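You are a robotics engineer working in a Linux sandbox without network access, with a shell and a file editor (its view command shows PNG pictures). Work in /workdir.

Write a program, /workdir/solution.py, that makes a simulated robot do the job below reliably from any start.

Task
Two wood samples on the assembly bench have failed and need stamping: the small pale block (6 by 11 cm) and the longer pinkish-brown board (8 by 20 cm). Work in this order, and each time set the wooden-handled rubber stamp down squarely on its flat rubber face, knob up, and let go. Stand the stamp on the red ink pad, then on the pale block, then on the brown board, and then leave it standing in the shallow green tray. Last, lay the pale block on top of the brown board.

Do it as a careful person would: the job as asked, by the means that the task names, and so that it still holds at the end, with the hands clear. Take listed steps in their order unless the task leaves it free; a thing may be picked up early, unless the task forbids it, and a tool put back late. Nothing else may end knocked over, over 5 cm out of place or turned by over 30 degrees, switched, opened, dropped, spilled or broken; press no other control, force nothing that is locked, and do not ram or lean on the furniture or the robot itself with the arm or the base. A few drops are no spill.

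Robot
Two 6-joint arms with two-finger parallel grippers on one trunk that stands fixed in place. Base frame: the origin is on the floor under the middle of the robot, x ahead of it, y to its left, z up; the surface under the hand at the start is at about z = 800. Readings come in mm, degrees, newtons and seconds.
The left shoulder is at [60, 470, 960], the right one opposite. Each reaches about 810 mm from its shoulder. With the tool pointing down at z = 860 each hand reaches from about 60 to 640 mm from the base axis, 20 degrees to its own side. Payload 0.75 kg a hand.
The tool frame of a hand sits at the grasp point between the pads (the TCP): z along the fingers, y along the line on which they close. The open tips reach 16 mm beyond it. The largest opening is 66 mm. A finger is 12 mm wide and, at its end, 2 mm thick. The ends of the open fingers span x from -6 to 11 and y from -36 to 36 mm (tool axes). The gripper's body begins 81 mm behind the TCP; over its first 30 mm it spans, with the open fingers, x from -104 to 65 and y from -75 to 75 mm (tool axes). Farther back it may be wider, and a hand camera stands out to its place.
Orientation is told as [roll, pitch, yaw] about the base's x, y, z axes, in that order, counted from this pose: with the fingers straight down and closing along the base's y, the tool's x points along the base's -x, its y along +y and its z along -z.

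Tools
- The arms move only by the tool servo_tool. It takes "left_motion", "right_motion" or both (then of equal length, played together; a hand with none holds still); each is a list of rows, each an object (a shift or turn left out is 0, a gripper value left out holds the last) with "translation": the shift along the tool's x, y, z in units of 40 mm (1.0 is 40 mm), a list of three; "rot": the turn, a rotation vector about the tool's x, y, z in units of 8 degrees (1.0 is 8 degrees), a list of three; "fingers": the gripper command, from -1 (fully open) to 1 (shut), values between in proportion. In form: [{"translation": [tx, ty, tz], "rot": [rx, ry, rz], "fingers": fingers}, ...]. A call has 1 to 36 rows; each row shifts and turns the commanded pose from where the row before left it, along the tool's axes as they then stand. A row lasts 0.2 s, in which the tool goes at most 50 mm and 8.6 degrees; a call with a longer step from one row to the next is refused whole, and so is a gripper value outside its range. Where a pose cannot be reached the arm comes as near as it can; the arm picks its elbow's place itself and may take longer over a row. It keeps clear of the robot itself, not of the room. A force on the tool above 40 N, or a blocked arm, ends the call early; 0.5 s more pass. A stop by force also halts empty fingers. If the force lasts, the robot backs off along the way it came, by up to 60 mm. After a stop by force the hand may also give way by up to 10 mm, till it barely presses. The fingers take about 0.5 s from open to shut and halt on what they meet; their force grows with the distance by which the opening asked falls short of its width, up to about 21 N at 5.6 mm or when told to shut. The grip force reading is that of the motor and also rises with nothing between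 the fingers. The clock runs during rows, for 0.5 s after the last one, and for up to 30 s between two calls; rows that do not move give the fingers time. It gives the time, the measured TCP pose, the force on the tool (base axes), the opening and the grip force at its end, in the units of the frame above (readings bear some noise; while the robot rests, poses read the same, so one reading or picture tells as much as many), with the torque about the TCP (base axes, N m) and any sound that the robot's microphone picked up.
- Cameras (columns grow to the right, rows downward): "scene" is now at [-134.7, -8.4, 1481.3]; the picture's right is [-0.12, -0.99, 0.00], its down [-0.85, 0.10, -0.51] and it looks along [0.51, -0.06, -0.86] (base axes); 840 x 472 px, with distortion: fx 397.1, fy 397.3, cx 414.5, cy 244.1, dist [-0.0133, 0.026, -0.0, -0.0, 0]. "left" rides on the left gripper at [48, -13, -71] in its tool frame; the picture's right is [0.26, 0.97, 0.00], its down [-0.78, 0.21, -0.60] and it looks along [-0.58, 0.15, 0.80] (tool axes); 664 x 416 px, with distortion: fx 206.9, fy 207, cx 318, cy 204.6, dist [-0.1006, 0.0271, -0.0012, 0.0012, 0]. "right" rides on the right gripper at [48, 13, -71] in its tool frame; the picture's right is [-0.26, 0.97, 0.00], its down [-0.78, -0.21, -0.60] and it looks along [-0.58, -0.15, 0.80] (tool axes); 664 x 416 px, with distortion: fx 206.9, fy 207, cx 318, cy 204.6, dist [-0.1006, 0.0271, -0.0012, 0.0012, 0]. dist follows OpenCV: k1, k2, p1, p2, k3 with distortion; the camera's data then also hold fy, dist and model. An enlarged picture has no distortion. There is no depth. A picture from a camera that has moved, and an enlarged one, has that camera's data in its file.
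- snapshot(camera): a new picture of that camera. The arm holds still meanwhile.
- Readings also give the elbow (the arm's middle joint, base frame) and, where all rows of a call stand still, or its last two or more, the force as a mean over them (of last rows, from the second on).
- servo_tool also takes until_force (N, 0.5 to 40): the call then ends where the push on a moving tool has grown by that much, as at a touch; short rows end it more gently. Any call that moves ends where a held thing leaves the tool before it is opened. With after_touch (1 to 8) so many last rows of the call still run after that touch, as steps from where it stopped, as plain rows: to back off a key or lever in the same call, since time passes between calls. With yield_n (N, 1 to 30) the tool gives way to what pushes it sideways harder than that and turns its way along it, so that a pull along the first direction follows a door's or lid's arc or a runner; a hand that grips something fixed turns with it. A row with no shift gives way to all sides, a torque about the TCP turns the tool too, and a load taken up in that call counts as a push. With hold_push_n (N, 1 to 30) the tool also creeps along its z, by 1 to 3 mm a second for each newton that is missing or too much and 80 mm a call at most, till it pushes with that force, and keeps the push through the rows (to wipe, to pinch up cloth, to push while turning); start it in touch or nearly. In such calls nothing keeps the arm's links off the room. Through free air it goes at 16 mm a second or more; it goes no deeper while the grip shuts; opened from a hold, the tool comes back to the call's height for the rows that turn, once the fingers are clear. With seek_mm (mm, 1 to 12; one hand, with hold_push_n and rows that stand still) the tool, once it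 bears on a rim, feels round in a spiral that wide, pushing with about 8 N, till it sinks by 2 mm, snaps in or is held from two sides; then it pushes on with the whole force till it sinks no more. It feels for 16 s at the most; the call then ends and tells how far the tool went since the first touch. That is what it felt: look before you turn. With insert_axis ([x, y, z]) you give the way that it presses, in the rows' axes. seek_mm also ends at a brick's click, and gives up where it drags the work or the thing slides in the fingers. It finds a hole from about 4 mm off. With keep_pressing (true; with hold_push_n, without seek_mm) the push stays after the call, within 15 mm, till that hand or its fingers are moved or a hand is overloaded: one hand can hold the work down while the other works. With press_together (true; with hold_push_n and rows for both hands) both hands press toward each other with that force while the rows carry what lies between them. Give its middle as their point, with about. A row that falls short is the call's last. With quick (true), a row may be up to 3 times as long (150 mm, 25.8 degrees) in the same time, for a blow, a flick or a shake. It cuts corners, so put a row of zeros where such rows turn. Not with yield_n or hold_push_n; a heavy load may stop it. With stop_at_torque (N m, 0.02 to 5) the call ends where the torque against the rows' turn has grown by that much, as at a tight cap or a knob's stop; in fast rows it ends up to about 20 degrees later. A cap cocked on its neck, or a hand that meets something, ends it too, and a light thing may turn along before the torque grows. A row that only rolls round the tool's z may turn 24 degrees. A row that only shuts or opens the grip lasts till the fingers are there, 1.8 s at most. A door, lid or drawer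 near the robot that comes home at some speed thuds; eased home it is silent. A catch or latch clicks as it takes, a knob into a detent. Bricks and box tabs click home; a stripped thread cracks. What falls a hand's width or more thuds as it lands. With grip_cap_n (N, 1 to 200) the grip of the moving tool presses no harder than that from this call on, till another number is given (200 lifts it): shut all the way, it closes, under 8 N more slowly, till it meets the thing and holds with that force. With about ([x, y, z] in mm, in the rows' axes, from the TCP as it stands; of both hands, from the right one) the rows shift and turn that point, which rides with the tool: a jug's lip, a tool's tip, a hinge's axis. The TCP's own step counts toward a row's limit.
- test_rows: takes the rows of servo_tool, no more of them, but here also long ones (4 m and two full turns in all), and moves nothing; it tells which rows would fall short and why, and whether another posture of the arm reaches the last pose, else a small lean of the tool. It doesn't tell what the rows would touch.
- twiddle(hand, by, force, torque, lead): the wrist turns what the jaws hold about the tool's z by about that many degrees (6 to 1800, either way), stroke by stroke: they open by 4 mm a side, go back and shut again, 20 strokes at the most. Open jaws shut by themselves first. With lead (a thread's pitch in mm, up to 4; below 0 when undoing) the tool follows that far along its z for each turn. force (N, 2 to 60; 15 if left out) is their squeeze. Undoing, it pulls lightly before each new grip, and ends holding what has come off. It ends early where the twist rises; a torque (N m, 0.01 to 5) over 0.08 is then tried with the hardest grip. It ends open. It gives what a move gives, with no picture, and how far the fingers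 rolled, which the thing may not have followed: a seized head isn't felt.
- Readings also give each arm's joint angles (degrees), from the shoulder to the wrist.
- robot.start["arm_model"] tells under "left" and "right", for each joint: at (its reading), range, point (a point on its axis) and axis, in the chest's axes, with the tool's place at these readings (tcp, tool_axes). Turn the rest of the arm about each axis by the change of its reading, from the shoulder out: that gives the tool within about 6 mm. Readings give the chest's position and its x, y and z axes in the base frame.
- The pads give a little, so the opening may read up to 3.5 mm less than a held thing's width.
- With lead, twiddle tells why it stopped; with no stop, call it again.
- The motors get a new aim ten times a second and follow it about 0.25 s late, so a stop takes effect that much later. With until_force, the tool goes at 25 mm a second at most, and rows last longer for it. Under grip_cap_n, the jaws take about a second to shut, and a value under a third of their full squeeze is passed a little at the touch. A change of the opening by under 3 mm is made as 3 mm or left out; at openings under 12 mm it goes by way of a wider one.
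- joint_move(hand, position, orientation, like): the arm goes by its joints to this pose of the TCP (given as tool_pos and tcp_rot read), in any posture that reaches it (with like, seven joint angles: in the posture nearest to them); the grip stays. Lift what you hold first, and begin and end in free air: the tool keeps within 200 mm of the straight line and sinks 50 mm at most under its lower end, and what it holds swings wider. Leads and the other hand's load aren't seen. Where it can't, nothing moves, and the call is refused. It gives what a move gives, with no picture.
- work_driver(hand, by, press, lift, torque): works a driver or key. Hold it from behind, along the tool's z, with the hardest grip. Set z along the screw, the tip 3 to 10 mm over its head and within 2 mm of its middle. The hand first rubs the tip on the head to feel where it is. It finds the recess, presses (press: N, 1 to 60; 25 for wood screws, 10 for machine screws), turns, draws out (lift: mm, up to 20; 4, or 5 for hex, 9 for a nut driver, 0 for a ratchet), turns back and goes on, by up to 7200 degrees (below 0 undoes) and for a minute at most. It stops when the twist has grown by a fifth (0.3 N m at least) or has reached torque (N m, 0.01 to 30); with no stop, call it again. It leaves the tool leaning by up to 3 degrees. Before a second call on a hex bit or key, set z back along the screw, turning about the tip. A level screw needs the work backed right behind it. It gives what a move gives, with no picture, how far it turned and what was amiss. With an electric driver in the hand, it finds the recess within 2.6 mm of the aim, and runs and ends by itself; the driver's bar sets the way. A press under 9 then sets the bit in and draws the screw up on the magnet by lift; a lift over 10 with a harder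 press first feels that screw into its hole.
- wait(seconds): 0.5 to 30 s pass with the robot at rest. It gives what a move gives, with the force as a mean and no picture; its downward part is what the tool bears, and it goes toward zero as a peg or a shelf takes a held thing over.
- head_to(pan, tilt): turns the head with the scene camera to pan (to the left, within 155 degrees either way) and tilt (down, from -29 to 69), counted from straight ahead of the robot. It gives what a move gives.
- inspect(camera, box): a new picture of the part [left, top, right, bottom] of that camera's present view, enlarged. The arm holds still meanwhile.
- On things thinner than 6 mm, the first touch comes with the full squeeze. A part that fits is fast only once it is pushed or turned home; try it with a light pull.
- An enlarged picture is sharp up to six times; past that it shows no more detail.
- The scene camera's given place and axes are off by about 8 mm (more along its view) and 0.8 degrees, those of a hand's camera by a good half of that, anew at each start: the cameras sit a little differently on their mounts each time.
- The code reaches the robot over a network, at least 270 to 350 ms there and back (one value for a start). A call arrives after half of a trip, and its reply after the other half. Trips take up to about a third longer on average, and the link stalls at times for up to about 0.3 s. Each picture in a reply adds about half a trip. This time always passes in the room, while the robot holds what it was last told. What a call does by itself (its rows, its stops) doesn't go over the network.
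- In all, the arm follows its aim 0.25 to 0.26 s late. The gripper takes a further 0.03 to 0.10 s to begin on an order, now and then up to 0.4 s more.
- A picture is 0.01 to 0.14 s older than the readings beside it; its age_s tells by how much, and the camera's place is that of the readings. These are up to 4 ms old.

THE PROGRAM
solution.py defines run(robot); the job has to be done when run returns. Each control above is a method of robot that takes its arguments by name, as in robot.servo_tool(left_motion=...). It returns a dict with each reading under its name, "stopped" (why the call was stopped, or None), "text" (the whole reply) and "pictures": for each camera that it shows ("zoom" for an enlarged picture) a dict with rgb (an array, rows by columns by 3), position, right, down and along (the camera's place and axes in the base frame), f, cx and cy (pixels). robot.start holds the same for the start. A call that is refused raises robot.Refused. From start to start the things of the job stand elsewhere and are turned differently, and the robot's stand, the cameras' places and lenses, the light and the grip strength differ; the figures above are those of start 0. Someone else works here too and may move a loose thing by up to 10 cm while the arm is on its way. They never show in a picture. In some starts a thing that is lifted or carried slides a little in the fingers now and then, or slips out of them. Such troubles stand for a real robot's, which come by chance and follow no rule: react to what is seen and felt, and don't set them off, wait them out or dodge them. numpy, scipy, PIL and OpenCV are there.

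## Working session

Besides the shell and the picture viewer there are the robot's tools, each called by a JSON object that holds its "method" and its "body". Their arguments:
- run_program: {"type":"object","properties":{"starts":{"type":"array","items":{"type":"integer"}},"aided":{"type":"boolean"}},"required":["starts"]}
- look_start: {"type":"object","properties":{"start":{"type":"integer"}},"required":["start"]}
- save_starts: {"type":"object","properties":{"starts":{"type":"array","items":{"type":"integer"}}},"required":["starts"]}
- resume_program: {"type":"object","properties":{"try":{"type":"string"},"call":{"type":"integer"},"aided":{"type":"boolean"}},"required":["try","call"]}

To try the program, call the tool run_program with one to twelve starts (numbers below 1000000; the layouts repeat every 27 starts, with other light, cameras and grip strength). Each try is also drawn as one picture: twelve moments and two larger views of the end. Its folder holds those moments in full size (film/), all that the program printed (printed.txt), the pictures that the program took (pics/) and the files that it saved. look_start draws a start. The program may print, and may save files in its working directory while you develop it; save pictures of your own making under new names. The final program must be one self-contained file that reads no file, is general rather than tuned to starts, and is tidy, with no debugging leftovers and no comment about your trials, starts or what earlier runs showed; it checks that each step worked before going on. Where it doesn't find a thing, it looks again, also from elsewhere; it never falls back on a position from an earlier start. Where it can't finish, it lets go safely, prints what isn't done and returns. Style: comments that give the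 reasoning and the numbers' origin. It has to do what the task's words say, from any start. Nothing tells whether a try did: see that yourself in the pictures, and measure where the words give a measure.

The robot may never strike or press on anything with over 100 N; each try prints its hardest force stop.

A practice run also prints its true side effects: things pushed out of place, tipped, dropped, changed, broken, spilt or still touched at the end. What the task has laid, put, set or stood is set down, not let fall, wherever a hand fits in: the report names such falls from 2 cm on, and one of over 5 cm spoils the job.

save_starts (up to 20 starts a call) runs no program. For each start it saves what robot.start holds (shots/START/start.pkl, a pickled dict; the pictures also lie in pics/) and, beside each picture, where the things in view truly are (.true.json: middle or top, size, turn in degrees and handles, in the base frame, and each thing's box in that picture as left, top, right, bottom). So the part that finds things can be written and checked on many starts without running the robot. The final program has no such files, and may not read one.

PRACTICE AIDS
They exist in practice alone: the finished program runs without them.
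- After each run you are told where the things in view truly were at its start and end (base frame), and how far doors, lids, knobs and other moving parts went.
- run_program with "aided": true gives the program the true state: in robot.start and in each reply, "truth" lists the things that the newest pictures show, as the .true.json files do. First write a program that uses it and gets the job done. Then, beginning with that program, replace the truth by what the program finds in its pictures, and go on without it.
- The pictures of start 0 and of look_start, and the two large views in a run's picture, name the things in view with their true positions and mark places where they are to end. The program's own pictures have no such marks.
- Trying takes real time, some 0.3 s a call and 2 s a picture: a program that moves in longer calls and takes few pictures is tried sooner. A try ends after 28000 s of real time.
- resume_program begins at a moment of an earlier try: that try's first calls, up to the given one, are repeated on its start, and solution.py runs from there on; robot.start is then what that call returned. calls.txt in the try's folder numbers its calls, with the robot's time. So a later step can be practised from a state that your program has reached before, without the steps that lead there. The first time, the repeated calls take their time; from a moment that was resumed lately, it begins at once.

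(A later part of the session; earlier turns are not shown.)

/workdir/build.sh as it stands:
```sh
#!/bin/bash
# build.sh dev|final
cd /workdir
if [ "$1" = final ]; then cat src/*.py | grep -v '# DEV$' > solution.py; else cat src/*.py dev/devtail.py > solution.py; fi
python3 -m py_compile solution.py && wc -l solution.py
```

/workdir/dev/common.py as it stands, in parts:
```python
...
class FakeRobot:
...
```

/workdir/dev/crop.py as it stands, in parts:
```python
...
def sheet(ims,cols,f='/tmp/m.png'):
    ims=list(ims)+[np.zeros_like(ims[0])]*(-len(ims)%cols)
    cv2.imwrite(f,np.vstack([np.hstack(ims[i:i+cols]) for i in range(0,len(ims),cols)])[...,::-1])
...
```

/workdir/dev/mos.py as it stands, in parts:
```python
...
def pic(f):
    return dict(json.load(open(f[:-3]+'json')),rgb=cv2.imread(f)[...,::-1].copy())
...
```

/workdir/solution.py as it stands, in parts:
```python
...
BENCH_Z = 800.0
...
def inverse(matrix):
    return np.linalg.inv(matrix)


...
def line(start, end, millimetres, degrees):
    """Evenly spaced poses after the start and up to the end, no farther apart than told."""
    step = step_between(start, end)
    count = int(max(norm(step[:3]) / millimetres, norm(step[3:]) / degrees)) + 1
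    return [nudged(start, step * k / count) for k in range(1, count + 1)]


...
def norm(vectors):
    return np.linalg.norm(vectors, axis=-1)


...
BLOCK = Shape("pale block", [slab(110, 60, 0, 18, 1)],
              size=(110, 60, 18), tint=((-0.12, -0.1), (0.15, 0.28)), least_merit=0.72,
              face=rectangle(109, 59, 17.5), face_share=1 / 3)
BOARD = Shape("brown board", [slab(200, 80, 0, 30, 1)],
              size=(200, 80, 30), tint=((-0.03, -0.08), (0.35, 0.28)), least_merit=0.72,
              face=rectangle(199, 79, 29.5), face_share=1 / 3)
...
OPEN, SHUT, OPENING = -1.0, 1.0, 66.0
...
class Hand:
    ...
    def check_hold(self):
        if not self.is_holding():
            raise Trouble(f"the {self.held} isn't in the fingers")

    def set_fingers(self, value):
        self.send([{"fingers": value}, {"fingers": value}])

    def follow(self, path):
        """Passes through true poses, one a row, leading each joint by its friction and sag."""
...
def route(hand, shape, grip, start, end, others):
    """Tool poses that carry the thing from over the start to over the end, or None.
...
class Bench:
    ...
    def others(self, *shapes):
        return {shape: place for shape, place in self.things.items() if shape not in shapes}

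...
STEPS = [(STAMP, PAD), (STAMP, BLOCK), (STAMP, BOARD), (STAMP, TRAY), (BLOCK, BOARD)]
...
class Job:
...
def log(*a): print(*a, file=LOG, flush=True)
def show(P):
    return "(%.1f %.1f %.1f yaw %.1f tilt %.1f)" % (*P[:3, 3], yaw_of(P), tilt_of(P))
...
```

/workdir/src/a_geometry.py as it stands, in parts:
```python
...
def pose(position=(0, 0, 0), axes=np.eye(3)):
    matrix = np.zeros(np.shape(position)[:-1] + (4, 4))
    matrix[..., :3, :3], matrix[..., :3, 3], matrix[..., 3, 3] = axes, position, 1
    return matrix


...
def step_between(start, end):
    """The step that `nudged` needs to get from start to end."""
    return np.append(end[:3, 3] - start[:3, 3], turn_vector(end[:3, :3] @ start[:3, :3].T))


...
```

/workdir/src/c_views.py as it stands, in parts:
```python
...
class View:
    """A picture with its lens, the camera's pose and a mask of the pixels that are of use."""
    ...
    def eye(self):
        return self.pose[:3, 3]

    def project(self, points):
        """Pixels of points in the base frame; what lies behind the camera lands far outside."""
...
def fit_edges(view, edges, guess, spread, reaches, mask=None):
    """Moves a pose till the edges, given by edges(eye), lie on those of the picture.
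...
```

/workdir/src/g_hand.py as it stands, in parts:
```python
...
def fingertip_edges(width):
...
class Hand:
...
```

```bash
cd /workdir; cat dev/hook_topple.py; grep -l 'tilt \(1[0-9]\|2[0-9]\|3[0-9]\)\.' runs/*/log.txt 2>/dev/null | head -30; for f in runs/*/log.txt; do grep -H -E 'sight pale' $f >/dev/null; grep -E '^survey pale block .*tilt ([5-9]|[1-9][0-9])\.[0-9]\) 0\.[89]' $f | head -2 | sed "s|^|$f |"; done
```

```text
# test hook: topple the stamp in the first carry, and drop the block over the board's edge
_carry, DONE = Job.carry, set()
def carry(self, hand, place):
    seed = int(abs(self.robot.start["left_tool_pos"][0]) * 10)
    if "topple" not in DONE:
        DONE.add("topple")
        P = hand.pose @ inverse(hand.grip)
        options = [nudged(hand.pose, (0, 0, 0, 0, 0, z)) for z in (0, 30, -30, 60, -60)]
        options = [nudged(t, np.append([0, 0, 0], a * (t @ inverse(hand.grip))[:3, 0])) for t in options for a in (48, -48)]
        options = [nudged(carried(hand.held, hand.grip, t), -32 * UP) for t in options]
        costs = strain(hand, np.array(options), self.bench.others(STAMP)) + np.random.default_rng(seed).uniform(0, 8, len(options))
        if np.isfinite(costs.min()):
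            hand.move(options[costs.argmin()], 10); hand.set_fingers(OPEN); log("HOOK topple"); hand.check_hold()
    if hand.held is BLOCK and "lean" not in DONE and place[2, 3] > BENCH_Z + 20:
        DONE.add("lean")
        B = self.bench.things[BOARD]
        shifts = [(0, 49, 0), (0, -49, 0), (112, 0, 0), (-112, 0, 0)]
        for s in shifts if seed % 2 else shifts[::-1]:
            P = pose(apply(B, s) + 30 * UP, place[:3, :3]); foot = grid(130, 80, -25, 9)
            if P[0, 3] > 280 and distance_to(self.bench.others(BLOCK, BOARD), P[None], foot)[0] > 5 and route(hand, BLOCK, hand.grip, hand.pose, P @ hand.grip, self.bench.others(BLOCK)) is not None:
                _carry(self, hand, P); hand.set_fingers(OPEN); log("HOOK lean", s); hand.check_hold()
    _carry(self, hand, place)
Job.carry = carry
STEPS[:] = [STEPS[0], STEPS[3], STEPS[4]]
runs/014_start108/log.txt
runs/014_start111/log.txt
runs/016_start121/log.txt
runs/017_start2008/log.txt
runs/014_start111/log.txt survey pale block (393.7 -11.4 813.3 yaw -177.8 tilt 28.6) 0.96 0.76
runs/014_start111/log.txt survey pale block (394.3 -11.1 813.3 yaw -177.7 tilt 28.6) 0.98 1.00
runs/017_start2008/log.txt survey pale block (595.1 110.6 812.3 yaw -33.5 tilt 12.1) 0.85 1.00
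runs/017_start2008/log.txt survey pale block (595.0 110.6 812.3 yaw -33.5 tilt 12.1) 0.86 1.00
```

```bash
cd /workdir; cat > dev/hook_edge.py <<'EOF'

# test hook: drop the block on its way, where it is partly over the board
_carry, DONE = Job.carry, set()
def carry(self, hand, place):
    rng = np.random.default_rng(int(abs(self.robot.start["left_tool_pos"][0]) * 10))
    if hand.held is BLOCK and "lean" not in DONE and place[2, 3] > BENCH_Z + 20:
        DONE.add("lean")
        path = route(hand, BLOCK, hand.grip, hand.pose, place @ hand.grip, self.bench.others(BLOCK))
        if path is not None:
            fine = [p for a, b in zip(path, path[1:]) for p in line(a, b, 2, 1)]
            B = inverse(self.bench.things[BOARD]); want = rng.uniform(2, 30)
            out = [norm(np.maximum(np.abs((B @ p @ inverse(hand.grip))[:2, 3]) - (100, 40), 0)) for p in fine]
            k = int(np.argmin(np.abs(np.array(out) - want)))
            hand.follow(fine[:k + 1][::-7][::-1]); hand.set_fingers(OPEN)
            log("HOOK lean", round(out[k]), show(B @ hand.pose @ inverse(hand.grip))); hand.check_hold()
    _carry(self, hand, place)
Job.carry = carry
STEPS[:] = STEPS[3:]
EOF
./build.sh dev; cat dev/hook_edge.py >> solution.py; python3 -m py_compile solution.py && echo ok
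```

```text
1534 solution.py
ok
```

{"method": "run_program", "body": {"starts": [4001,4002,4003,4004,4005,4006,4007,4008,4009,4010]}}

```text
start 4001: the program ran to its end; ended at 179 s after 109 calls; force stops 0; side effects: none; picture: runs/023_start4001/film.png
truly, at the start (base frame, mm): rubber stamp middle [417.0, 53.0, 839.0], turned 28.0 degrees; ink pad top [585.0, 63.0, 814.0], turned -54.0 degrees; ash test piece middle [289.0, 181.0, 809.0], turned -15.0 degrees; walnut sample board middle [298.0, -48.0, 815.0], turned -72.0 degrees; kit tray top [488.0, -185.0, 804.0], turned 19.0 degrees; kit tray middle [488.0, -185.0, 815.0], turned 19.0 degrees; ink pad middle [614.0, 85.0, 808.0], turned -54.0 degrees
truly, at the end (base frame, mm): rubber stamp middle [490.0, -186.0, 843.0], turned 19.0 degrees; ink pad top [585.0, 63.0, 814.0], turned -54.0 degrees; ash test piece middle [298.0, -49.0, 839.0], turned -72.0 degrees; walnut sample board middle [299.0, -51.0, 815.0], turned -72.0 degrees; kit tray top [488.0, -185.0, 804.0], turned 19.0 degrees; carpenter pencil middle [475.0, 527.0, 803.0], turned -92.0 degrees; stool leg middle [500.0, -520.0, 814.0], turned -90.0 degrees; stool leg middle [550.0, -520.0, 814.0], turned -90.0 degrees; moisture meter power button middle [570.0, 547.0, 836.0], slid to -0.0 (shut 0.0, open 5.0); moisture meter middle [570.0, 569.0, 814.0], turned 0.0 degrees; clamps drawer middle [390.0, -485.0, 668.0], slid to 0.0 (shut 0.0, open 312.0); bits drawer middle [390.0, 575.0, 668.0], slid to 0.0 (shut 0.0, open 312.0)
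truly, parts that move: moisture meter power button slides from 0 (shut) to 5 (open) mm: -0 at the start, -0 to -0 on the way, -0 at the end; clamps drawer slides from 0 (shut) to 312 (open) mm: 0 at the start, 0 to 0 on the way, 0 at the end; abrasives drawer slides from 0 (shut) to 312 (open) mm: 0 at the start, 0 to 0 on the way, 0 at the end; palm sander run button slides from 0 (shut) to 5 (open) mm: -0 at the start, -0 to -0 on the way, -0 at the end; palm sander pad turns from 0 (shut) to 360 (open) degrees: 0 at the start, 0 to 0 on the way, 0 at the end; cordless driver trigger slides from 0 (shut) to 5 (open) mm: -0 at the start, -0 to -0 on the way, -0 at the end; cordless driver direction slider slides from 0 (shut) to 12 (open) mm: -0 at the start, -0 to -0 on the way, -0 at the end; bits drawer slides from 0 (shut) to 312 (open) mm: 0 at the start, 0 to 0 on the way, 0 at the end
pale block to brown board: the pale block isn't in the fingers

start 4002: the program ran to its end; ended at 181 s after 111 calls; force stops 0; side effects: none; picture: runs/023_start4002/film.png
truly, at the start (base frame, mm): rubber stamp middle [365.0, 141.0, 839.0], turned -15.0 degrees; ink pad top [565.0, 196.0, 814.0], turned -143.0 degrees; ash test piece middle [318.0, 276.0, 809.0], turned 71.0 degrees; walnut sample board middle [350.0, 47.0, 815.0], turned 0.0 degrees; kit tray top [404.0, -121.0, 804.0], turned -140.0 degrees; kit tray middle [404.0, -121.0, 815.0], turned -140.0 degrees; carpenter pencil middle [475.0, 577.0, 803.0], turned -92.0 degrees; moisture meter power button middle [570.0, 577.0, 836.0], slid to -0.0 (shut 0.0, open 5.0); ink pad middle [587.0, 167.0, 808.0], turned -143.0 degrees; moisture meter middle [570.0, 599.0, 814.0],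 turned 0.0 degrees; cordless driver trigger middle [797.0, 260.0, 948.0], slid to -0.0 (shut 0.0, open 5.0); driver battery middle [820.0, 260.0, 1039.0], turned -90.0 degrees; thickness gauge lifting lever middle [805.0, 550.0, 1017.0], turned to -0.0 degrees (shut 0.0, open 35.0); beech dowel middle [670.0, 610.0, 805.0], turned -80.0 degrees; cordless driver direction slider middle [820.0, 236.0, 978.0], slid to -0.0 (shut 0.0, open 12.0); cordless driver middle [820.0, 260.0, 925.0], turned -90.0 degrees
truly, at the end (base frame, mm): rubber stamp middle [406.0, -122.0, 843.0], turned 39.0 degrees; ink pad top [565.0, 196.0, 814.0], turned -143.0 degrees; ash test piece middle [350.0, 45.0, 839.0], turned 180.0 degrees; walnut sample board middle [350.0, 46.0, 815.0], turned 0.0 degrees; kit tray top [404.0, -121.0, 804.0], turned -140.0 degrees; stool leg middle [500.0, -470.0, 814.0], turned -90.0 degrees; carpenter pencil middle [475.0, 577.0, 803.0], turned -92.0 degrees; stool leg middle [550.0, -470.0, 814.0], turned -90.0 degrees; moisture meter power button middle [570.0, 577.0, 836.0], slid to -0.0 (shut 0.0, open 5.0)
truly, parts that move: moisture meter power button slides from 0 (shut) to 5 (open) mm: -0 at the start, -0 to -0 on the way, -0 at the end; cordless driver trigger slides from 0 (shut) to 5 (open) mm: -0 at the start, -0 to -0 on the way, -0 at the end; thickness gauge lifting lever turns from 0 (shut) to 35 (open) degrees: -0 at the start, -0 to -0 on the way, -0 at the end; cordless driver direction slider slides from 0 (shut) to 12 (open) mm: -0 at the start, -0 to -0 on the way, -0 at the end; palm sander run button slides from 0 (shut) to 5 (open) mm: -0 at the start, -0 to -0 on the way, -0 at the end; clamps drawer slides from 0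 (shut) to 312 (open) mm: 0 at the start, 0 to 0 on the way, 0 at the end; abrasives drawer slides from 0 (shut) to 312 (open) mm: 0 at the start, 0 to 0 on the way, 0 at the end; palm sander pad turns from 0 (shut) to 360 (open) degrees: 0 at the start, 0 to 0 on the way, 0 at the end
pale block to brown board: the pale block isn't in the fingers

start 4003: the program ran to its end; ended at 286 s after 147 calls; force stops 1, the hardest at 49 N; side effects: none; picture: runs/023_start4003/film.png
truly, at the start (base frame, mm): rubber stamp middle [426.0, 241.0, 839.0], turned 146.0 degrees; ink pad top [543.0, 251.0, 814.0], turned -175.0 degrees; ash test piece middle [260.0, 383.0, 809.0], turned -150.0 degrees; walnut sample board middle [288.0, 130.0, 815.0], turned -88.0 degrees; kit tray top [601.0, 56.0, 804.0], turned -169.0 degrees; stool leg middle [500.0, -470.0, 814.0], turned -90.0 degrees; stool leg middle [550.0, -470.0, 814.0], turned -90.0 degrees; stool leg middle [600.0, -470.0, 814.0], turned -90.0 degrees; carpenter pencil middle [475.0, 577.0, 803.0], turned -92.0 degrees; ink pad middle [546.0, 215.0, 808.0], turned -175.0 degrees; pencilled panel middle [590.0, -720.0, 808.0], turned 0.0 degrees; moisture meter power button middle [570.0, 679.0, 836.0], slid to -0.0 (shut 0.0, open 5.0); moisture meter middle [570.0, 701.0, 814.0], turned 0.0 degrees; beech dowel middle [670.0, 610.0, 805.0], turned -80.0 degrees
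truly, at the end (base frame, mm): rubber stamp middle [600.0, 56.0, 843.0], turned 10.0 degrees; ink pad top [543.0, 251.0, 814.0], turned -175.0 degrees; ash test piece middle [289.0, 232.0, 809.0], turned -179.0 degrees; walnut sample board middle [286.0, 100.0, 815.0], turned -89.0 degrees; kit tray top [601.0, 56.0, 804.0], turned -169.0 degrees; stool leg middle [500.0, -470.0, 814.0], turned -90.0 degrees; carpenter pencil middle [475.0, 577.0, 803.0], turned -92.0 degrees; stool leg middle [550.0, -470.0, 814.0], turned -90.0 degrees
truly, parts that move: moisture meter power button slides from 0 (shut) to 5 (open) mm: -0 at the start, -0 to -0 on the way, -0 at the end; abrasives drawer slides from 0 (shut) to 312 (open) mm: 0 at the start, 0 to 0 on the way, 0 at the end; palm sander run button slides from 0 (shut) to 5 (open) mm: -0 at the start, -0 to -0 on the way, -0 at the end; cordless driver trigger slides from 0 (shut) to 5 (open) mm: -0 at the start, -0 to -0 on the way, -0 at the end; palm sander pad turns from 0 (shut) to 360 (open) degrees: 0 at the start, 0 to 0 on the way, 0 at the end; cordless driver direction slider slides from 0 (shut) to 12 (open) mm: -0 at the start, -0 to -0 on the way, -0 at the end; bits drawer slides from 0 (shut) to 312 (open) mm: 0 at the start, 0 to 0 on the way, 0 at the end
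pale block to brown board: the pale block isn't in the fingers
pale block to brown board: the pale block isn't in the fingers
pale block to brown board: the left arm stopped: stopped in row 3 (left hand): the force on the tool passed its limit at 49 N (the readings are from after the stop); the commanded pose is now the measured one
pale block to brown board: the pale block isn't in the fingers
pale block to brown board: no hand can bring the pale block to the brown board
pale block to brown board: no hand can bring the pale block to the brown board
Not done: pale block on brown board

start 4004: the program ran to its end; ended at 192 s after 111 calls; force stops 0; side effects: none; picture: runs/023_start4004/film.png
truly, at the start (base frame, mm): rubber stamp middle [438.0, 131.0, 839.0], turned 124.0 degrees; ink pad top [603.0, 50.0, 814.0], turned 26.0 degrees; ash test piece middle [426.0, 353.0, 809.0], turned -43.0 degrees; walnut sample board middle [269.0, -15.0, 815.0], turned 105.0 degrees; kit tray top [546.0, -126.0, 804.0], turned -166.0 degrees; kit tray middle [546.0, -126.0, 815.0], turned -166.0 degrees; ink pad middle [587.0, 83.0, 808.0], turned 26.0 degrees; palm sander run button middle [738.0, 140.0, 900.0], slid to -0.0 (shut 0.0, open 5.0); stool leg middle [500.0, -420.0, 814.0], turned -90.0 degrees; sander battery middle [780.0, 140.0, 934.0], turned -90.0 degrees
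truly, at the end (base frame, mm): rubber stamp middle [547.0, -127.0, 843.0], turned 26.0 degrees; ink pad top [603.0, 50.0, 814.0], turned 26.0 degrees; ash test piece middle [271.0, -18.0, 839.0], turned -75.0 degrees; walnut sample board middle [267.0, -16.0, 815.0], turned 107.0 degrees; kit tray top [546.0, -126.0, 804.0], turned -166.0 degrees; stool leg middle [500.0, -420.0, 814.0], turned -90.0 degrees; carpenter pencil middle [475.0, 627.0, 803.0], turned -92.0 degrees; stool leg middle [550.0, -420.0, 814.0], turned -90.0 degrees
truly, parts that move: palm sander run button slides from 0 (shut) to 5 (open) mm: -0 at the start, -0 to -0 on the way, -0 at the end; moisture meter power button slides from 0 (shut) to 5 (open) mm: -0 at the start, -0 to -0 on the way, -0 at the end; clamps drawer slides from 0 (shut) to 312 (open) mm: 0 at the start, 0 to 0 on the way, 0 at the end; abrasives drawer slides from 0 (shut) to 312 (open) mm: 0 at the start, 0 to 0 on the way, 0 at the end; palm sander pad turns from 0 (shut) to 360 (open) degrees: 0 at the start, 0 to 0 on the way, 0 at the end; cordless driver trigger slides from 0 (shut) to 5 (open) mm: -0 at the start, -0 to -0 on the way, -0 at the end; cordless driver direction slider slides from 0 (shut) to 12 (open) mm: -0 at the start, -0 to -0 on the way, -0 at the end; bits drawer slides from 0 (shut) to 312 (open) mm: 0 at the start, 0 to 0 on the way, 0 at the end
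pale block to brown board: the pale block isn't in the fingers

start 4005: the program ran to its end; ended at 218 s after 136 calls; force stops 0; side effects: none; picture: runs/023_start4005/film.png
truly, at the start (base frame, mm): rubber stamp middle [367.0, 203.0, 839.0], turned 151.0 degrees; ink pad top [617.0, 220.0, 814.0], turned 85.0 degrees; ash test piece middle [273.0, 336.0, 809.0], turned -103.0 degrees; walnut sample board middle [350.0, 108.0, 815.0], turned 0.0 degrees; kit tray top [568.0, 8.0, 804.0], turned 18.0 degrees; kit tray middle [568.0, 8.0, 815.0], turned 18.0 degrees; ink pad middle [581.0, 223.0, 808.0], turned 85.0 degrees; carpenter pencil middle [475.0, 627.0, 803.0], turned -92.0 degrees; moisture meter power button middle [570.0, 638.0, 836.0], slid to -0.0 (shut 0.0, open 5.0); moisture meter middle [570.0, 660.0, 814.0], turned 0.0 degrees; cordless driver trigger middle [797.0, 310.0, 948.0], slid to -0.0 (shut 0.0, open 5.0); driver battery middle [820.0, 310.0, 1039.0], turned -90.0 degrees; palm sander run button middle [738.0, 140.0, 900.0], slid to -0.0 (shut 0.0, open 5.0)
truly, at the end (base frame, mm): rubber stamp middle [568.0, 5.0, 843.0], turned 18.0 degrees; ink pad top [617.0, 220.0, 814.0], turned 85.0 degrees; ash test piece middle [350.0, 107.0, 839.0], turned 180.0 degrees; walnut sample board middle [350.0, 108.0, 815.0], turned 0.0 degrees; kit tray top [568.0, 8.0, 804.0], turned 19.0 degrees; stool leg middle [500.0, -420.0, 814.0], turned -90.0 degrees; carpenter pencil middle [475.0, 627.0, 803.0], turned -92.0 degrees; stool leg middle [550.0, -420.0, 814.0], turned -90.0 degrees
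truly, parts that move: moisture meter power button slides from 0 (shut) to 5 (open) mm: -0 at the start, -0 to -0 on the way, -0 at the end; cordless driver trigger slides from 0 (shut) to 5 (open) mm: -0 at the start, -0 to -0 on the way, -0 at the end; palm sander run button slides from 0 (shut) to 5 (open) mm: -0 at the start, -0 to -0 on the way, -0 at the end; abrasives drawer slides from 0 (shut) to 312 (open) mm: 0 at the start, 0 to 0 on the way, 0 at the end; palm sander pad turns from 0 (shut) to 360 (open) degrees: 0 at the start, 0 to 0 on the way, 0 at the end; bits drawer slides from 0 (shut) to 312 (open) mm: 0 at the start, 0 to 0 on the way, 0 at the end
pale block to brown board: the left arm stopped: stopped in row 5 (left hand): the held thing left the tool; the commanded pose is now the measured one
pale block to brown board: the pale block isn't in the fingers

start 4006: the program ran to its end; ended at 325 s after 151 calls; force stops 0; side effects: qc stamp tipped; picture: runs/023_start4006/film.png
truly, at the start (base frame, mm): rubber stamp middle [434.0, 131.0, 839.0], turned -122.0 degrees; ink pad top [615.0, 103.0, 814.0], turned 139.0 degrees; ash test piece middle [381.0, 307.0, 809.0], turned -3.0 degrees; walnut sample board middle [330.0, 58.0, 815.0], turned -90.0 degrees; kit tray top [616.0, -116.0, 804.0], turned 173.0 degrees; carpenter pencil middle [525.0, 577.0, 803.0], turned -92.0 degrees; ink pad middle [591.0, 75.0, 808.0], turned 139.0 degrees; kit tray middle [616.0, -116.0, 815.0], turned 173.0 degrees; abrasives drawer middle [440.0, 95.0, 668.0], slid to 0.0 (shut 0.0, open 312.0)
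truly, at the end (base frame, mm): rubber stamp middle [337.0, -78.0, 816.0], turned -170.0 degrees; ink pad top [615.0, 103.0, 814.0], turned 139.0 degrees; ash test piece middle [381.0, 307.0, 809.0], turned -3.0 degrees; walnut sample board middle [330.0, 61.0, 815.0], turned -89.0 degrees; kit tray top [616.0, -116.0, 804.0], turned 173.0 degrees; stool leg middle [550.0, -470.0, 814.0], turned -90.0 degrees; carpenter pencil middle [525.0, 577.0, 803.0], turned -92.0 degrees
truly, parts that move: abrasives drawer slides from 0 (shut) to 312 (open) mm: 0 at the start, 0 to 0 on the way, 0 at the end; palm sander run button slides from 0 (shut) to 5 (open) mm: -0 at the start, -0 to -0 on the way, -0 at the end; palm sander pad turns from 0 (shut) to 360 (open) degrees: 0 at the start, 0 to 0 on the way, 0 at the end; clamps drawer slides from 0 (shut) to 312 (open) mm: 0 at the start, 0 to 0 on the way, 0 at the end; cordless driver trigger slides from 0 (shut) to 5 (open) mm: -0 at the start, -0 to -0 on the way, -0 at the end; moisture meter power button slides from 0 (shut) to 5 (open) mm: -0 at the start, -0 to -0 on the way, -0 at the end; cordless driver direction slider slides from 0 (shut) to 12 (open) mm: -0 at the start, -0 to -0 on the way, -0 at the end; bits drawer slides from 0 (shut) to 312 (open) mm: 0 at the start, 0 to 0 on the way, 0 at the end
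stamp to green tray: the stamp isn't in the fingers
stamp to green tray: the stamp isn't in the fingers
stamp to green tray: the stamp isn't in the fingers
stamp to green tray: the right arm stopped: stopped in row 4 (right hand): the held thing left the tool; the commanded pose is now the measured one
stamp to green tray: the right arm stopped: stopped in row 2 (right hand): the held thing left the tool; the commanded pose is now the measured one
Not done: stamp on green tray
Not done: pale block on brown board

start 4007: the program ran to its end; ended at 1682 s after 302 calls; force stops 0; side effects: none; picture: runs/023_start4007/film.png
truly, at the start (base frame, mm): rubber stamp middle [414.0, 313.0, 839.0], turned 111.0 degrees; ink pad top [561.0, 238.0, 814.0], turned 17.0 degrees; ash test piece middle [296.0, 390.0, 809.0], turned -177.0 degrees; walnut sample board middle [314.0, 152.0, 815.0], turned -21.0 degrees; kit tray top [544.0, -28.0, 804.0], turned -119.0 degrees; stool leg middle [500.0, -470.0, 814.0], turned -90.0 degrees; stool leg middle [550.0, -470.0, 814.0], turned -90.0 degrees; stool leg middle [600.0, -470.0, 814.0], turned -90.0 degrees; carpenter pencil middle [475.0, 577.0, 803.0], turned -92.0 degrees; ink pad middle [551.0, 273.0, 808.0], turned 17.0 degrees; pencilled panel middle [590.0, -720.0, 808.0], turned 0.0 degrees; moisture meter power button middle [570.0, 702.0, 836.0], slid to -0.0 (shut 0.0, open 5.0)
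truly, at the end (base frame, mm): rubber stamp middle [540.0, -23.0, 843.0], turned -119.0 degrees; ink pad top [561.0, 238.0, 814.0], turned 17.0 degrees; ash test piece middle [314.0, 228.0, 830.0], turned 166.0 degrees; walnut sample board middle [314.0, 152.0, 815.0], turned -21.0 degrees; kit tray top [544.0, -28.0, 804.0], turned -119.0 degrees; stool leg middle [500.0, -470.0, 814.0], turned -90.0 degrees; carpenter pencil middle [475.0, 577.0, 803.0], turned -92.0 degrees; stool leg middle [550.0, -470.0, 814.0], turned -90.0 degrees
truly, parts that move: moisture meter power button slides from 0 (shut) to 5 (open) mm: -0 at the start, -0 to -0 on the way, -0 at the end; clamps drawer slides from 0 (shut) to 312 (open) mm: 0 at the start, 0 to 0 on the way, 0 at the end; bits drawer slides from 0 (shut) to 312 (open) mm: 0 at the start, 0 to 0 on the way, 0 at the end; cordless driver trigger slides from 0 (shut) to 5 (open) mm: -0 at the start, -0 to -0 on the way, -0 at the end; abrasives drawer slides from 0 (shut) to 312 (open) mm: 0 at the start, 0 to 0 on the way, 0 at the end; palm sander run button slides from 0 (shut) to 5 (open) mm: -0 at the start, -0 to -0 on the way, -0 at the end; cordless driver direction slider slides from 0 (shut) to 12 (open) mm: -0 at the start, -0 to -0 on the way, -0 at the end; palm sander pad turns from 0 (shut) to 360 (open) degrees: 0 at the start, 0 to 0 on the way, 0 at the end
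pale block to brown board: the pale block isn't in the fingers
pale block to brown board: the pale block is nowhere to be seen
pale block to brown board: the pale block is nowhere to be seen
pale block to brown board: the pale block is nowhere to be seen
pale block to brown board: the pale block is nowhere to be seen
pale block to brown board: the pale block is nowhere to be seen
Not done: pale block on brown board

start 4008: the program ran to its end; ended at 267 s after 142 calls; force stops 0; side effects: none; picture: runs/023_start4008/film.png
truly, at the start (base frame, mm): rubber stamp middle [380.0, -14.0, 839.0], turned -44.0 degrees; ink pad top [609.0, 43.0, 814.0], turned 24.0 degrees; ash test piece middle [308.0, 207.0, 809.0], turned 53.0 degrees; walnut sample board middle [351.0, -147.0, 815.0], turned 165.0 degrees; kit tray top [471.0, -282.0, 804.0], turned -179.0 degrees; kit tray middle [471.0, -282.0, 815.0], turned -179.0 degrees; ink pad middle [594.0, 76.0, 808.0], turned 24.0 degrees; stool leg middle [500.0, -470.0, 814.0], turned -90.0 degrees; moisture meter power button middle [570.0, 450.0, 836.0], slid to -0.0 (shut 0.0, open 5.0); palm sander run button middle [738.0, 90.0, 900.0], slid to -0.0 (shut 0.0, open 5.0)
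truly, at the end (base frame, mm): rubber stamp middle [475.0, -281.0, 843.0], turned 0.0 degrees; ink pad top [609.0, 43.0, 814.0], turned 24.0 degrees; ash test piece middle [361.0, -79.0, 827.0], turned 147.0 degrees; walnut sample board middle [351.0, -147.0, 815.0], turned 165.0 degrees; kit tray top [471.0, -282.0, 804.0], turned -179.0 degrees; stool leg middle [500.0, -470.0, 814.0], turned -90.0 degrees; carpenter pencil middle [475.0, 577.0, 803.0], turned -92.0 degrees; kit tray middle [471.0, -282.0, 815.0], turned -179.0 degrees; stool leg middle [550.0, -470.0, 814.0], turned -90.0 degrees; moisture meter power button middle [570.0, 450.0, 836.0], slid to -0.0 (shut 0.0, open 5.0); moisture meter middle [570.0, 472.0, 814.0], turned 0.0 degrees; clamps drawer middle [390.0, -435.0, 668.0], slid to 0.0 (shut 0.0, open 312.0)
truly, parts that move: moisture meter power button slides from 0 (shut) to 5 (open) mm: -0 at the start, -0 to -0 on the way, -0 at the end; palm sander run button slides from 0 (shut) to 5 (open) mm: -0 at the start, -0 to -0 on the way, -0 at the end; clamps drawer slides from 0 (shut) to 312 (open) mm: 0 at the start, 0 to 0 on the way, 0 at the end; abrasives drawer slides from 0 (shut) to 312 (open) mm: 0 at the start, 0 to 0 on the way, 0 at the end; palm sander pad turns from 0 (shut) to 360 (open) degrees: 0 at the start, 0 to 0 on the way, 0 at the end
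pale block to brown board: the pale block isn't where it was
pale block to brown board: the pale block isn't in the fingers
pale block to brown board: no hand can bring the pale block to the brown board
pale block to brown board: no hand can bring the pale block to the brown board
pale block to brown board: no hand can bring the pale block to the brown board
Not done: pale block on brown board

start 4009: the program ran to its end; ended at 275 s after 128 calls; force stops 0; side effects: none; picture: runs/023_start4009/film.png
truly, at the start (base frame, mm): rubber stamp middle [314.0, 136.0, 839.0], turned 167.0 degrees; ink pad top [636.0, 159.0, 814.0], turned 82.0 degrees; ash test piece middle [285.0, 279.0, 809.0], turned -5.0 degrees; walnut sample board middle [278.0, -31.0, 815.0], turned -105.0 degrees; kit tray top [605.0, -67.0, 804.0], turned 89.0 degrees; kit tray middle [605.0, -67.0, 815.0], turned 89.0 degrees; ink pad middle [600.0, 164.0, 808.0], turned 82.0 degrees; carpenter pencil middle [475.0, 577.0, 803.0], turned -92.0 degrees; moisture meter power button middle [570.0, 570.0, 836.0], slid to -0.0 (shut 0.0, open 5.0); palm sander run button middle [738.0, 90.0, 900.0], slid to -0.0 (shut 0.0, open 5.0)
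truly, at the end (base frame, mm): rubber stamp middle [607.0, -65.0, 843.0], turned 89.0 degrees; ink pad top [636.0, 159.0, 814.0], turned 82.0 degrees; ash test piece middle [278.0, -32.0, 839.0], turned -105.0 degrees; walnut sample board middle [278.0, -31.0, 815.0], turned -105.0 degrees; kit tray top [605.0, -67.0, 804.0], turned 89.0 degrees; stool leg middle [500.0, -470.0, 814.0], turned -90.0 degrees; carpenter pencil middle [475.0, 577.0, 803.0], turned -92.0 degrees; stool leg middle [550.0, -470.0, 814.0], turned -90.0 degrees; moisture meter power button middle [570.0, 570.0, 836.0], slid to -0.0 (shut 0.0, open 5.0); clamps drawer middle [390.0, -435.0, 668.0], slid to 0.0 (shut 0.0, open 312.0)
truly, parts that move: moisture meter power button slides from 0 (shut) to 5 (open) mm: -0 at the start, -0 to -0 on the way, -0 at the end; palm sander run button slides from 0 (shut) to 5 (open) mm: -0 at the start, -0 to -0 on the way, -0 at the end; clamps drawer slides from 0 (shut) to 312 (open) mm: 0 at the start, 0 to 0 on the way, 0 at the end; abrasives drawer slides from 0 (shut) to 312 (open) mm: 0 at the start, 0 to 0 on the way, 0 at the end; palm sander pad turns from 0 (shut) to 360 (open) degrees: 0 at the start, 0 to 0 on the way, 0 at the end; cordless driver trigger slides from 0 (shut) to 5 (open) mm: -0 at the start, -0 to -0 on the way, -0 at the end; cordless driver direction slider slides from 0 (shut) to 12 (open) mm: -0 at the start, -0 to -0 on the way, -0 at the end; bits drawer slides from 0 (shut) to 312 (open) mm: 0 at the start, 0 to 0 on the way, 0 at the end
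pale block to brown board: the pale block isn't in the fingers
pale block to brown board: the pale block isn't where it was

start 4010: the program ran to its end; ended at 1456 s after 287 calls; force stops 0; side effects: none; picture: runs/023_start4010/film.png
truly, at the start (base frame, mm): rubber stamp middle [395.0, 34.0, 839.0], turned 117.0 degrees; ink pad top [537.0, 52.0, 814.0], turned -132.0 degrees; ash test piece middle [384.0, 149.0, 809.0], turned -126.0 degrees; walnut sample board middle [350.0, -104.0, 815.0], turned 0.0 degrees; kit tray top [462.0, -273.0, 804.0], turned -116.0 degrees; kit tray middle [462.0, -273.0, 815.0], turned -116.0 degrees; ink pad middle [564.0, 28.0, 808.0], turned -132.0 degrees
truly, at the end (base frame, mm): rubber stamp middle [464.0, -272.0, 843.0], turned 64.0 degrees; ink pad top [537.0, 52.0, 814.0], turned -132.0 degrees; ash test piece middle [338.0, -8.0, 830.0], turned -175.0 degrees; walnut sample board middle [350.0, -104.0, 815.0], turned 0.0 degrees; kit tray top [462.0, -273.0, 804.0], turned -116.0 degrees; carpenter pencil middle [475.0, 527.0, 803.0], turned -92.0 degrees; stool leg middle [500.0, -520.0, 814.0], turned -90.0 degrees; kit tray middle [462.0, -273.0, 815.0], turned -116.0 degrees; moisture meter power button middle [570.0, 426.0, 836.0], slid to -0.0 (shut 0.0, open 5.0); stool leg middle [550.0, -520.0, 814.0], turned -90.0 degrees; moisture meter middle [570.0, 448.0, 814.0], turned 0.0 degrees; clamps drawer middle [390.0, -485.0, 668.0], slid to 0.0 (shut 0.0, open 312.0)
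truly, parts that move: moisture meter power button slides from 0 (shut) to 5 (open) mm: -0 at the start, -0 to -0 on the way, -0 at the end; clamps drawer slides from 0 (shut) to 312 (open) mm: 0 at the start, 0 to 0 on the way, 0 at the end; abrasives drawer slides from 0 (shut) to 312 (open) mm: 0 at the start, 0 to 0 on the way, 0 at the end; palm sander run button slides from 0 (shut) to 5 (open) mm: -0 at the start, -0 to -0 on the way, -0 at the end; palm sander pad turns from 0 (shut) to 360 (open) degrees: 0 at the start, 0 to 0 on the way, 0 at the end; cordless driver trigger slides from 0 (shut) to 5 (open) mm: -0 at the start, -0 to -0 on the way, -0 at the end; cordless driver direction slider slides from 0 (shut) to 12 (open) mm: -0 at the start, -0 to -0 on the way, -0 at the end
pale block to brown board: the pale block isn't in the fingers
pale block to brown board: the pale block is nowhere to be seen
pale block to brown board: the pale block is nowhere to be seen
pale block to brown board: the pale block is nowhere to be seen
pale block to brown board: the pale block is nowhere to be seen
Not done: pale block on brown board
```

```bash
cd /workdir; ./build.sh dev; grep -vE '^ +(lower|look)' runs/023_start4006/log.txt | grep -vE 'survey (pale|ink|green|brown)' | cut -c1-170 | head -70
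```

```text
1534 solution.py
   move left 8 miss [-0.2  1.3  1.4  0.6  0.3  0.2] head [-1. -1.  1.  1.  1. -1.] sag [ 0.3  0.2 -0.4 -0.6  0.5  0.4]
   move right 12 miss [ 0.8  1.3 -1.3 -0.9 -0.1 -0.4] head [-1.  -1.   1.   0.2  1.  -1. ] sag [ 1.   0.5 -0.1 -0.8 -0.   1.3]
   move right 4 miss [ 1.   1.4  3.  -0.2 -0.1  0.1] head [-1.  -1.   1.  -0.9  1.  -1. ] sag [ 1.7  0.7 -0.8 -1.   0.3  1.9]
mount left [ 1.4 -0.6  4.7  0.1  0.   0. ] 1.0
mount right [ 3.7  7.5  0.   0.  -0.   0. ] 0.26
survey stamp (424.9 142.7 803.1 yaw 59.3 tilt 0.5) 0.95 0.99
  dump 1
level 2 [ 0.   0.  -9.2 -0.6 -0.1 -0. ] [np.float64(10.855680908789623), np.float64(7.4532201694148625)]
survey stamp (421.6 133.8 800.0 yaw 59.2 tilt 0.0) 0.95 0.99
  dump 2
room None -212.5795624673172
plan stamp green tray right 6.6 (420.7 130.5 865.8 yaw -105.8 tilt 130.0) (603.0 -111.8 869.8 yaw -170.8 tilt 130.0)
   move right 12 miss [ 6.8 -7.5 -0.8  0.1 -0.4 -0.1] head [ 1.  1. -1.  1. -1. -1.] sag [ 0.2  0.3 -0.1 -0.3 -0.2 -0.1]
   move right 8 miss [ 1.5 -0.5  5.8  0.4 -0.3 -0.1] head [ 1.  1. -1.  1.  1. -1.] sag [ 0.  -0.1 -0.3 -0.2 -0.1 -0.2]
   move right 3 miss [ 0.4 -0.3  0.  -0.2  0.1 -0.2] head [-1.  1.  1.  1. -1. -1.] sag [ 0.  -0.1 -0.5 -1.   0.2  0.7]
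mount right [-1.4  5.4 -5.   0.   0.  -0. ] 0.31
  sight stamp [-0.5  1.  -0.5 -0.2  0.1  0.2] 0.95 0.90
  dump 3
   move right 6 miss [ 1.1 -0.  -0.7 -0.   0.1  0. ] head [-1.  1. -1.  1.  1. -1.] sag [-0.1  0.1 -0.8 -0.9  0.5  0.7]
   move right 1 miss [-0.4 -0.5 -0.9 -0.   0.1  0. ] head [-1.  1. -1.  1.  1. -1.] sag [-0.1  0.1 -0.6 -0.7  0.4  0.5]
  sight stamp [-0.2 -0.6  1.2  0.3 -0.1  0.3] 0.94 0.94
  dump 4
  grasp miss [ 1.7 -1.1 -2.3]
  width 0.0
TROUBLE the stamp isn't in the fingers
   move right 6 miss [-1.   0.6  9.5  0.9 -0.6 -0.2] head [-1. -1.  1.  1. -1. -1.] sag [ 0.  -1.1  0.1 -0.1 -0.2  0. ]
   move right 3 miss [ 0.   1.4 -1.6 -0.4  0.2 -0.2] head [-1. -1. -1. -1.  1.  1.] sag [ 0.2 -0.6 -0.5 -1.1  0.1  1.2]
   move right 12 miss [-1.1  2.1 -8.5 -0.6  1.2  0.4] head [-1. -1.  1. -1.  1.  1.] sag [ 0.4  0.6 -0.2 -0.7 -0.1  0.9]
   move right 9 miss [ 1.4  2.7  2.1 -0.7  0.   0.3] head [-1. -1. -1. -1.  1. -1.] sag [ 2.2  0.8 -0.7 -1.4  0.2  2.3]
survey stamp (417.1 153.0 800.0 yaw -164.8 tilt 0.0) 0.95 0.94
  dump 5
room None -222.03395171628347
plan stamp green tray right 9.6 (416.2 149.7 865.8 yaw -104.8 tilt 130.0) (604.4 -114.1 869.8 yaw -125.8 tilt 130.0)
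   move right 12 miss [ 9.2 -8.6  1.   0.3 -0.4 -0.4] head [ 1.  1. -1.  1. -1. -1.] sag [ 0.2  0.5 -0.5 -0.5  0.   0.1]
   move right 9 miss [ 1.1 -1.3  4.5  0.8 -0.3 -0.2] head [ 1.  1. -1.  1.  1. -1.] sag [-0.  -0.2  0.3  0.6 -0.7 -0.8]
   move right 3 miss [ 0.2  0.6  1.1 -0.3 -0.1  0.1] head [-1.  1.  1.  1. -1. -1.] sag [ 0.1 -0.1 -0.2 -0.6 -0.3  0.2]
mount right [-2.8  6.7 -6.2 -0.1  0.   0. ] 0.33
  sight stamp [-0.4  0.8  0.1 -0.3  0.1 -0.1] 0.89 1.00
  dump 6
   move right 6 miss [-1.2  0.4  0.4  0.2  0.5 -0. ] head [ 1.  1. -1. -1.  1.  1.] sag [ 0.1 -0.2 -0.1 -0.1 -0.1  0.2]
   move right 1 miss [ 0.4 -0.6  0.3  0.2 -0.3 -0.1] head [ 1.  -0.2  0.4  1.   1.   1. ] sag [ 0.1 -0.5  0.6  0.4 -0.9 -0.5]
  sight stamp [-0.2 -0.7  0.7  0.3 -0.1 -0.2] 0.94 0.98
  dump 7
  grasp miss [ 2.6 -4.1 -1.3]
   FORCE [14.5, 21.1, -6.1]
   move right 1 miss [ 1.5 -0.6  6.2  0.1 -0.5  0. ] head [-1. -1.  1.  1. -1. -1.] sag [-0.  -1.1  0.6 -0.2 -0.7 -0.3]
   FORCE [15.7, 21.9, -8.1]
   move right 1 miss [ 0.2  1.4  5.3  0.7  0.1 -0. ] head [-1. -1.  1. -1.  1.  1.] sag [-0.1 -1.4  0.4  0.5 -0.6 -0.6]
   move right 1 miss [ 0.9 -0.6 -1.4 -0.1 -0.1 -0.2] head [-1. -1. -1.  1.  1. -1.] sag [-0.1 -1.3  0.5  0.  -0.8 -0.2]
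   move right 1 miss [-2.7 -0.8 -3.2 -0.6  0.9  0.4] head [-1.   0.7  0.3 -1.  -1.   1. ] sag [-0.1 -1.   0.3  0.1  0.3 -0.1]
  sight stamp [-0.  -0.   0.   0.1 -0.1 -0.1] 0.93 0.97
  dump 8
  grasp miss [3.4 1.6 1.1]
   move right 1 miss [ 0.  -0.2 -2.3 -0.1 -0.3 -0.2] head [-1.  1. -1.  1.  1. -1.] sag [ 0.  -1.   0.6 -0.3 -0.3  0.1]
  sight stamp [-0.   0.1 -0.1 -0.   0.   0.1] 0.95 0.97
  dump 9
  grasp miss [ 2.5 -1.6  1.4]
   move right 1 miss [-2.2  0.3 -1.8 -0.1  0.4  0.1] head [-1.   1.  -1.  -1.  -0.7  1. ] sag [ 0.1 -0.9  0.7  0.  -0.1  0.1]
   move right 1 miss [ 2.6  1.   2.2  0.3 -0.7 -0.1] head [ 1.   1.   1.   1.   1.  -0.2] sag [ 0.1 -0.8  0.3 -0.2 -0.5  0. ]
   move right 1 miss [-0.8 -0.8 -1.1 -0.2  0.5  0.1] head [ 0.2  1.  -1.  -1.  -1.  -1. ] sag [ 0.  -0.8  0.3  0.1 -0.1 -0. ]
  sight stamp [ 0. -0.  0. -0.  0. -0.] 0.93 0.97
  dump 10
  grasp miss [ 2.7 -0.5  0.6]
  width 0.0
TROUBLE the stamp isn't in the fingers
   move right 5 miss [ 2.3  0.4  3.8  0.1 -0.5  0.2] head [-1. -1.  1.  1. -1. -1.] sag [-0.1 -0.8 -0.2 -0.5  0.2  0.1]
   move right 3 miss [-1.8  0.  -1.2  0.3  0.1 -0.2] head [-1. -1. -1. -1.  1.  1.] sag [ 0.  -1.1  0.6  0.2 -0.6 -0.3]
   move right 12 miss [ 3.3  0.1 -4.3 -1.1  0.7 -0.6] head [-1. -1.  1. -1.  1.  1.] sag [ 0.   0.3 -0.1 -0.6 -0.1  0.6]
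   move right 9 miss [ 0.7  1.8  1.4 -0.8  0.3  0.4] head [-1. -1. -1. -1.  1. -1.] sag [ 1.7  0.6 -0.5 -1.4  0.3  1.8]
survey stamp (420.3 157.0 815.0 yaw 172.9 tilt 89.0) 0.87 0.90
```

View /workdir/runs/023_start4006/film.png

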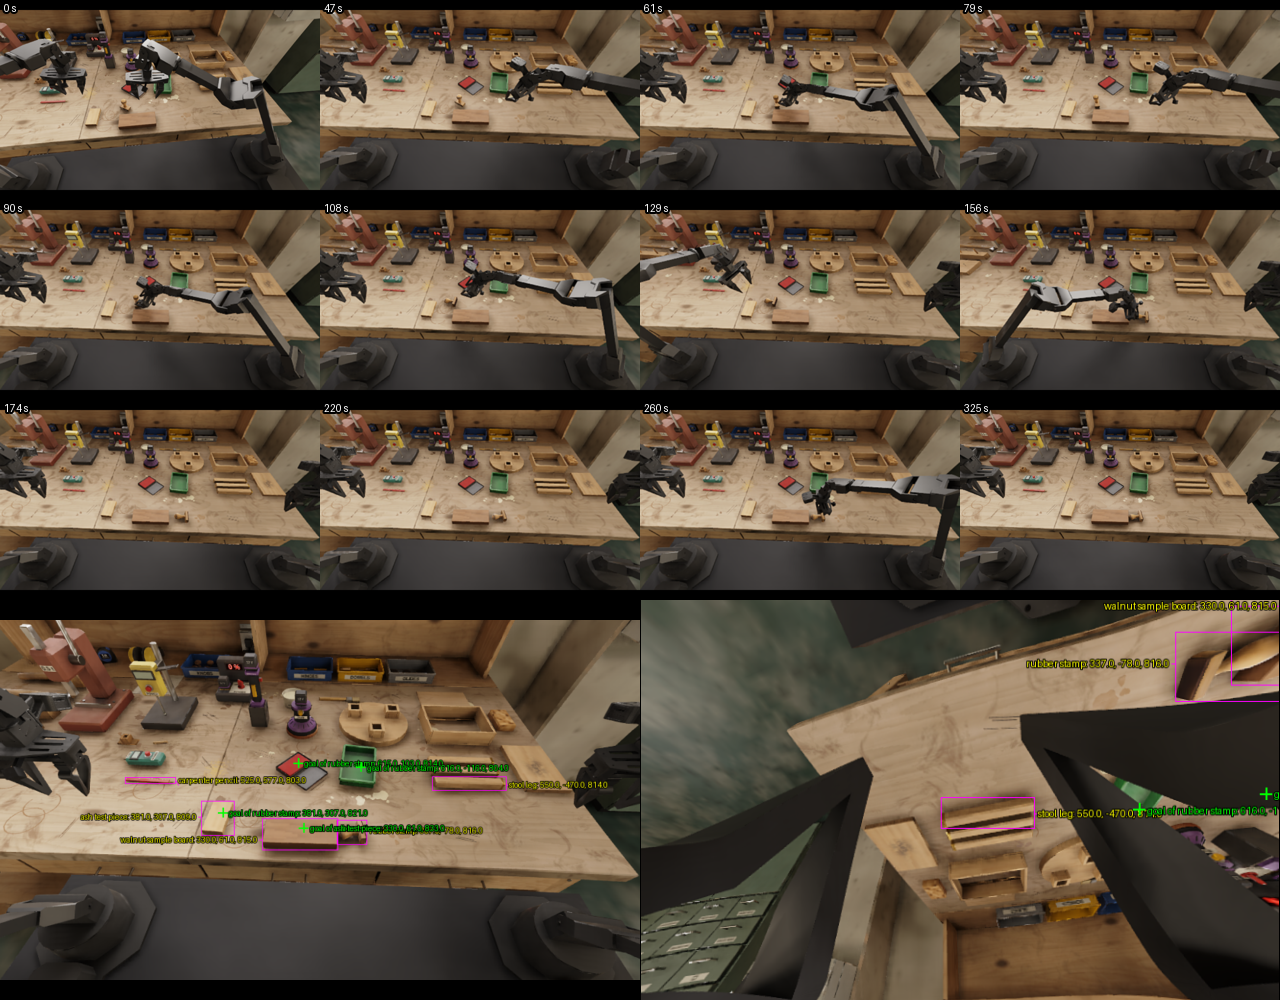

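```bash
cd /workdir; grep -h '^mount' runs/*/log.txt | awk '{print $NF}' | sort -n | uniq -c | head -20; grep -h '^mount' runs/01[3-7]*/log.txt runs/02*/log.txt | tr -d '[]' | awk '$NF>0.7{n++; for(i=3;i<=5;i++){s[i]+=$i; q[i]+=$i*$i; if($i>hi[i])hi[i]=$i; if($i<lo[i])lo[i]=$i}} END{for(i=3;i<=5;i++)print s[i]/n, sqrt(q[i]/n), lo[i],hi[i]}'
cat > /tmp/m1.py <<'EOF'
exec(open('/workdir/dev/mos.py').read())
run='023_start4006'
L=[json.loads(l) for l in open(f'/workdir/runs/{run}/replies.txt')]
st=L[0][1]
ims=[]
for side in ('left','right'):
    st['pictures'][side]['rgb']=pic(f'/workdir/runs/{run}/pics/000_{side}.png')['rgb']
    h=Hand(FakeRobot(st),side)
    f=sorted(glob.glob(f'/workdir/runs/{run}/pics/*_{side}.png'))[1]
    v=View(pic(f)); v.pose=h.given_mount; print(h.given_mount, v.focal)
    im=cv2.resize(v.rgb,None,fx=1.5,fy=1.5,interpolation=cv2.INTER_CUBIC)
    for u in v.project(fingertip_edges(66)[0]): cv2.circle(im,tuple(np.int32((u+.5)*1.5)),1,(0,255,0),-1)
    ims.append(im)
    for x,y in itertools.product((-10,-5,0,5,10),repeat=2):
        r=fit_edges(v,lambda e:fingertip_edges(66),pose((x,y,0)),np.array([4,4,5,.3,.3,.3]),(10,6,4,3,3))
        if r.support>.5: print(side,x,y,step_between(np.eye(4),r.pose),r.support)
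sheet(ims,2)
EOF
python3 /tmp/m1.py
```

```text
      2 0.26
      1 0.31
      1 0.33
      1 0.38
      1 0.51
      2 0.94
      2 0.96
      4 0.97
     25 0.99
    116 1.0
-0.717073 4.00004 -11.8 10.4
-0.337398 3.11543 -8.8 6.2
0.4 4.66166 -11. 12.3
[[  0.26  -0.78  -0.58  48.15]
 [  0.97   0.2    0.15 -13.02]
 [ -0.    -0.6    0.8  -70.32]
 [  0.     0.     0.     1.  ]] [206.9 207. ]
left -5 0 [ 0.54 -0.62  1.03 -0.02  0.01  0.05] 0.6805555555555556
left -5 5 [-2.85  2.78 10.08  0.14 -0.   -0.19] 0.6111111111111112
left 0 -5 [ 1.34 -0.61  4.89  0.07  0.02  0.02] 1.0
left 0 0 [ 1.34 -0.61  4.89  0.08  0.02  0.02] 1.0
left 0 5 [ 0.07  1.14  9.08 -0.23 -0.04  0.48] 0.7777777777777778
left 0 10 [ 1.68  5.85 -0.98 -0.01 -0.02  0.08] 0.5277777777777778
left 5 -5 [ 3.49 -3.56 -2.24  0.41  0.02 -0.81] 0.875
left 5 0 [ 1.34 -0.61  4.89  0.08  0.02  0.02] 1.0
left 5 5 [ 5.71  1.86 -8.01 -0.43  0.04  0.93] 0.875
[[ -0.26  -0.78  -0.58  49.75]
 [  0.97  -0.21  -0.15  12.22]
 [ -0.    -0.6    0.8  -70.8 ]
 [  0.     0.     0.     1.  ]] [206.9 207. ]
right 10 0 [15.75  1.12 -9.24  0.08 -0.02 -0.1 ] 1.0
right 10 5 [14.19  2.42 -3.47 -0.15 -0.05  0.21] 0.6666666666666666
```

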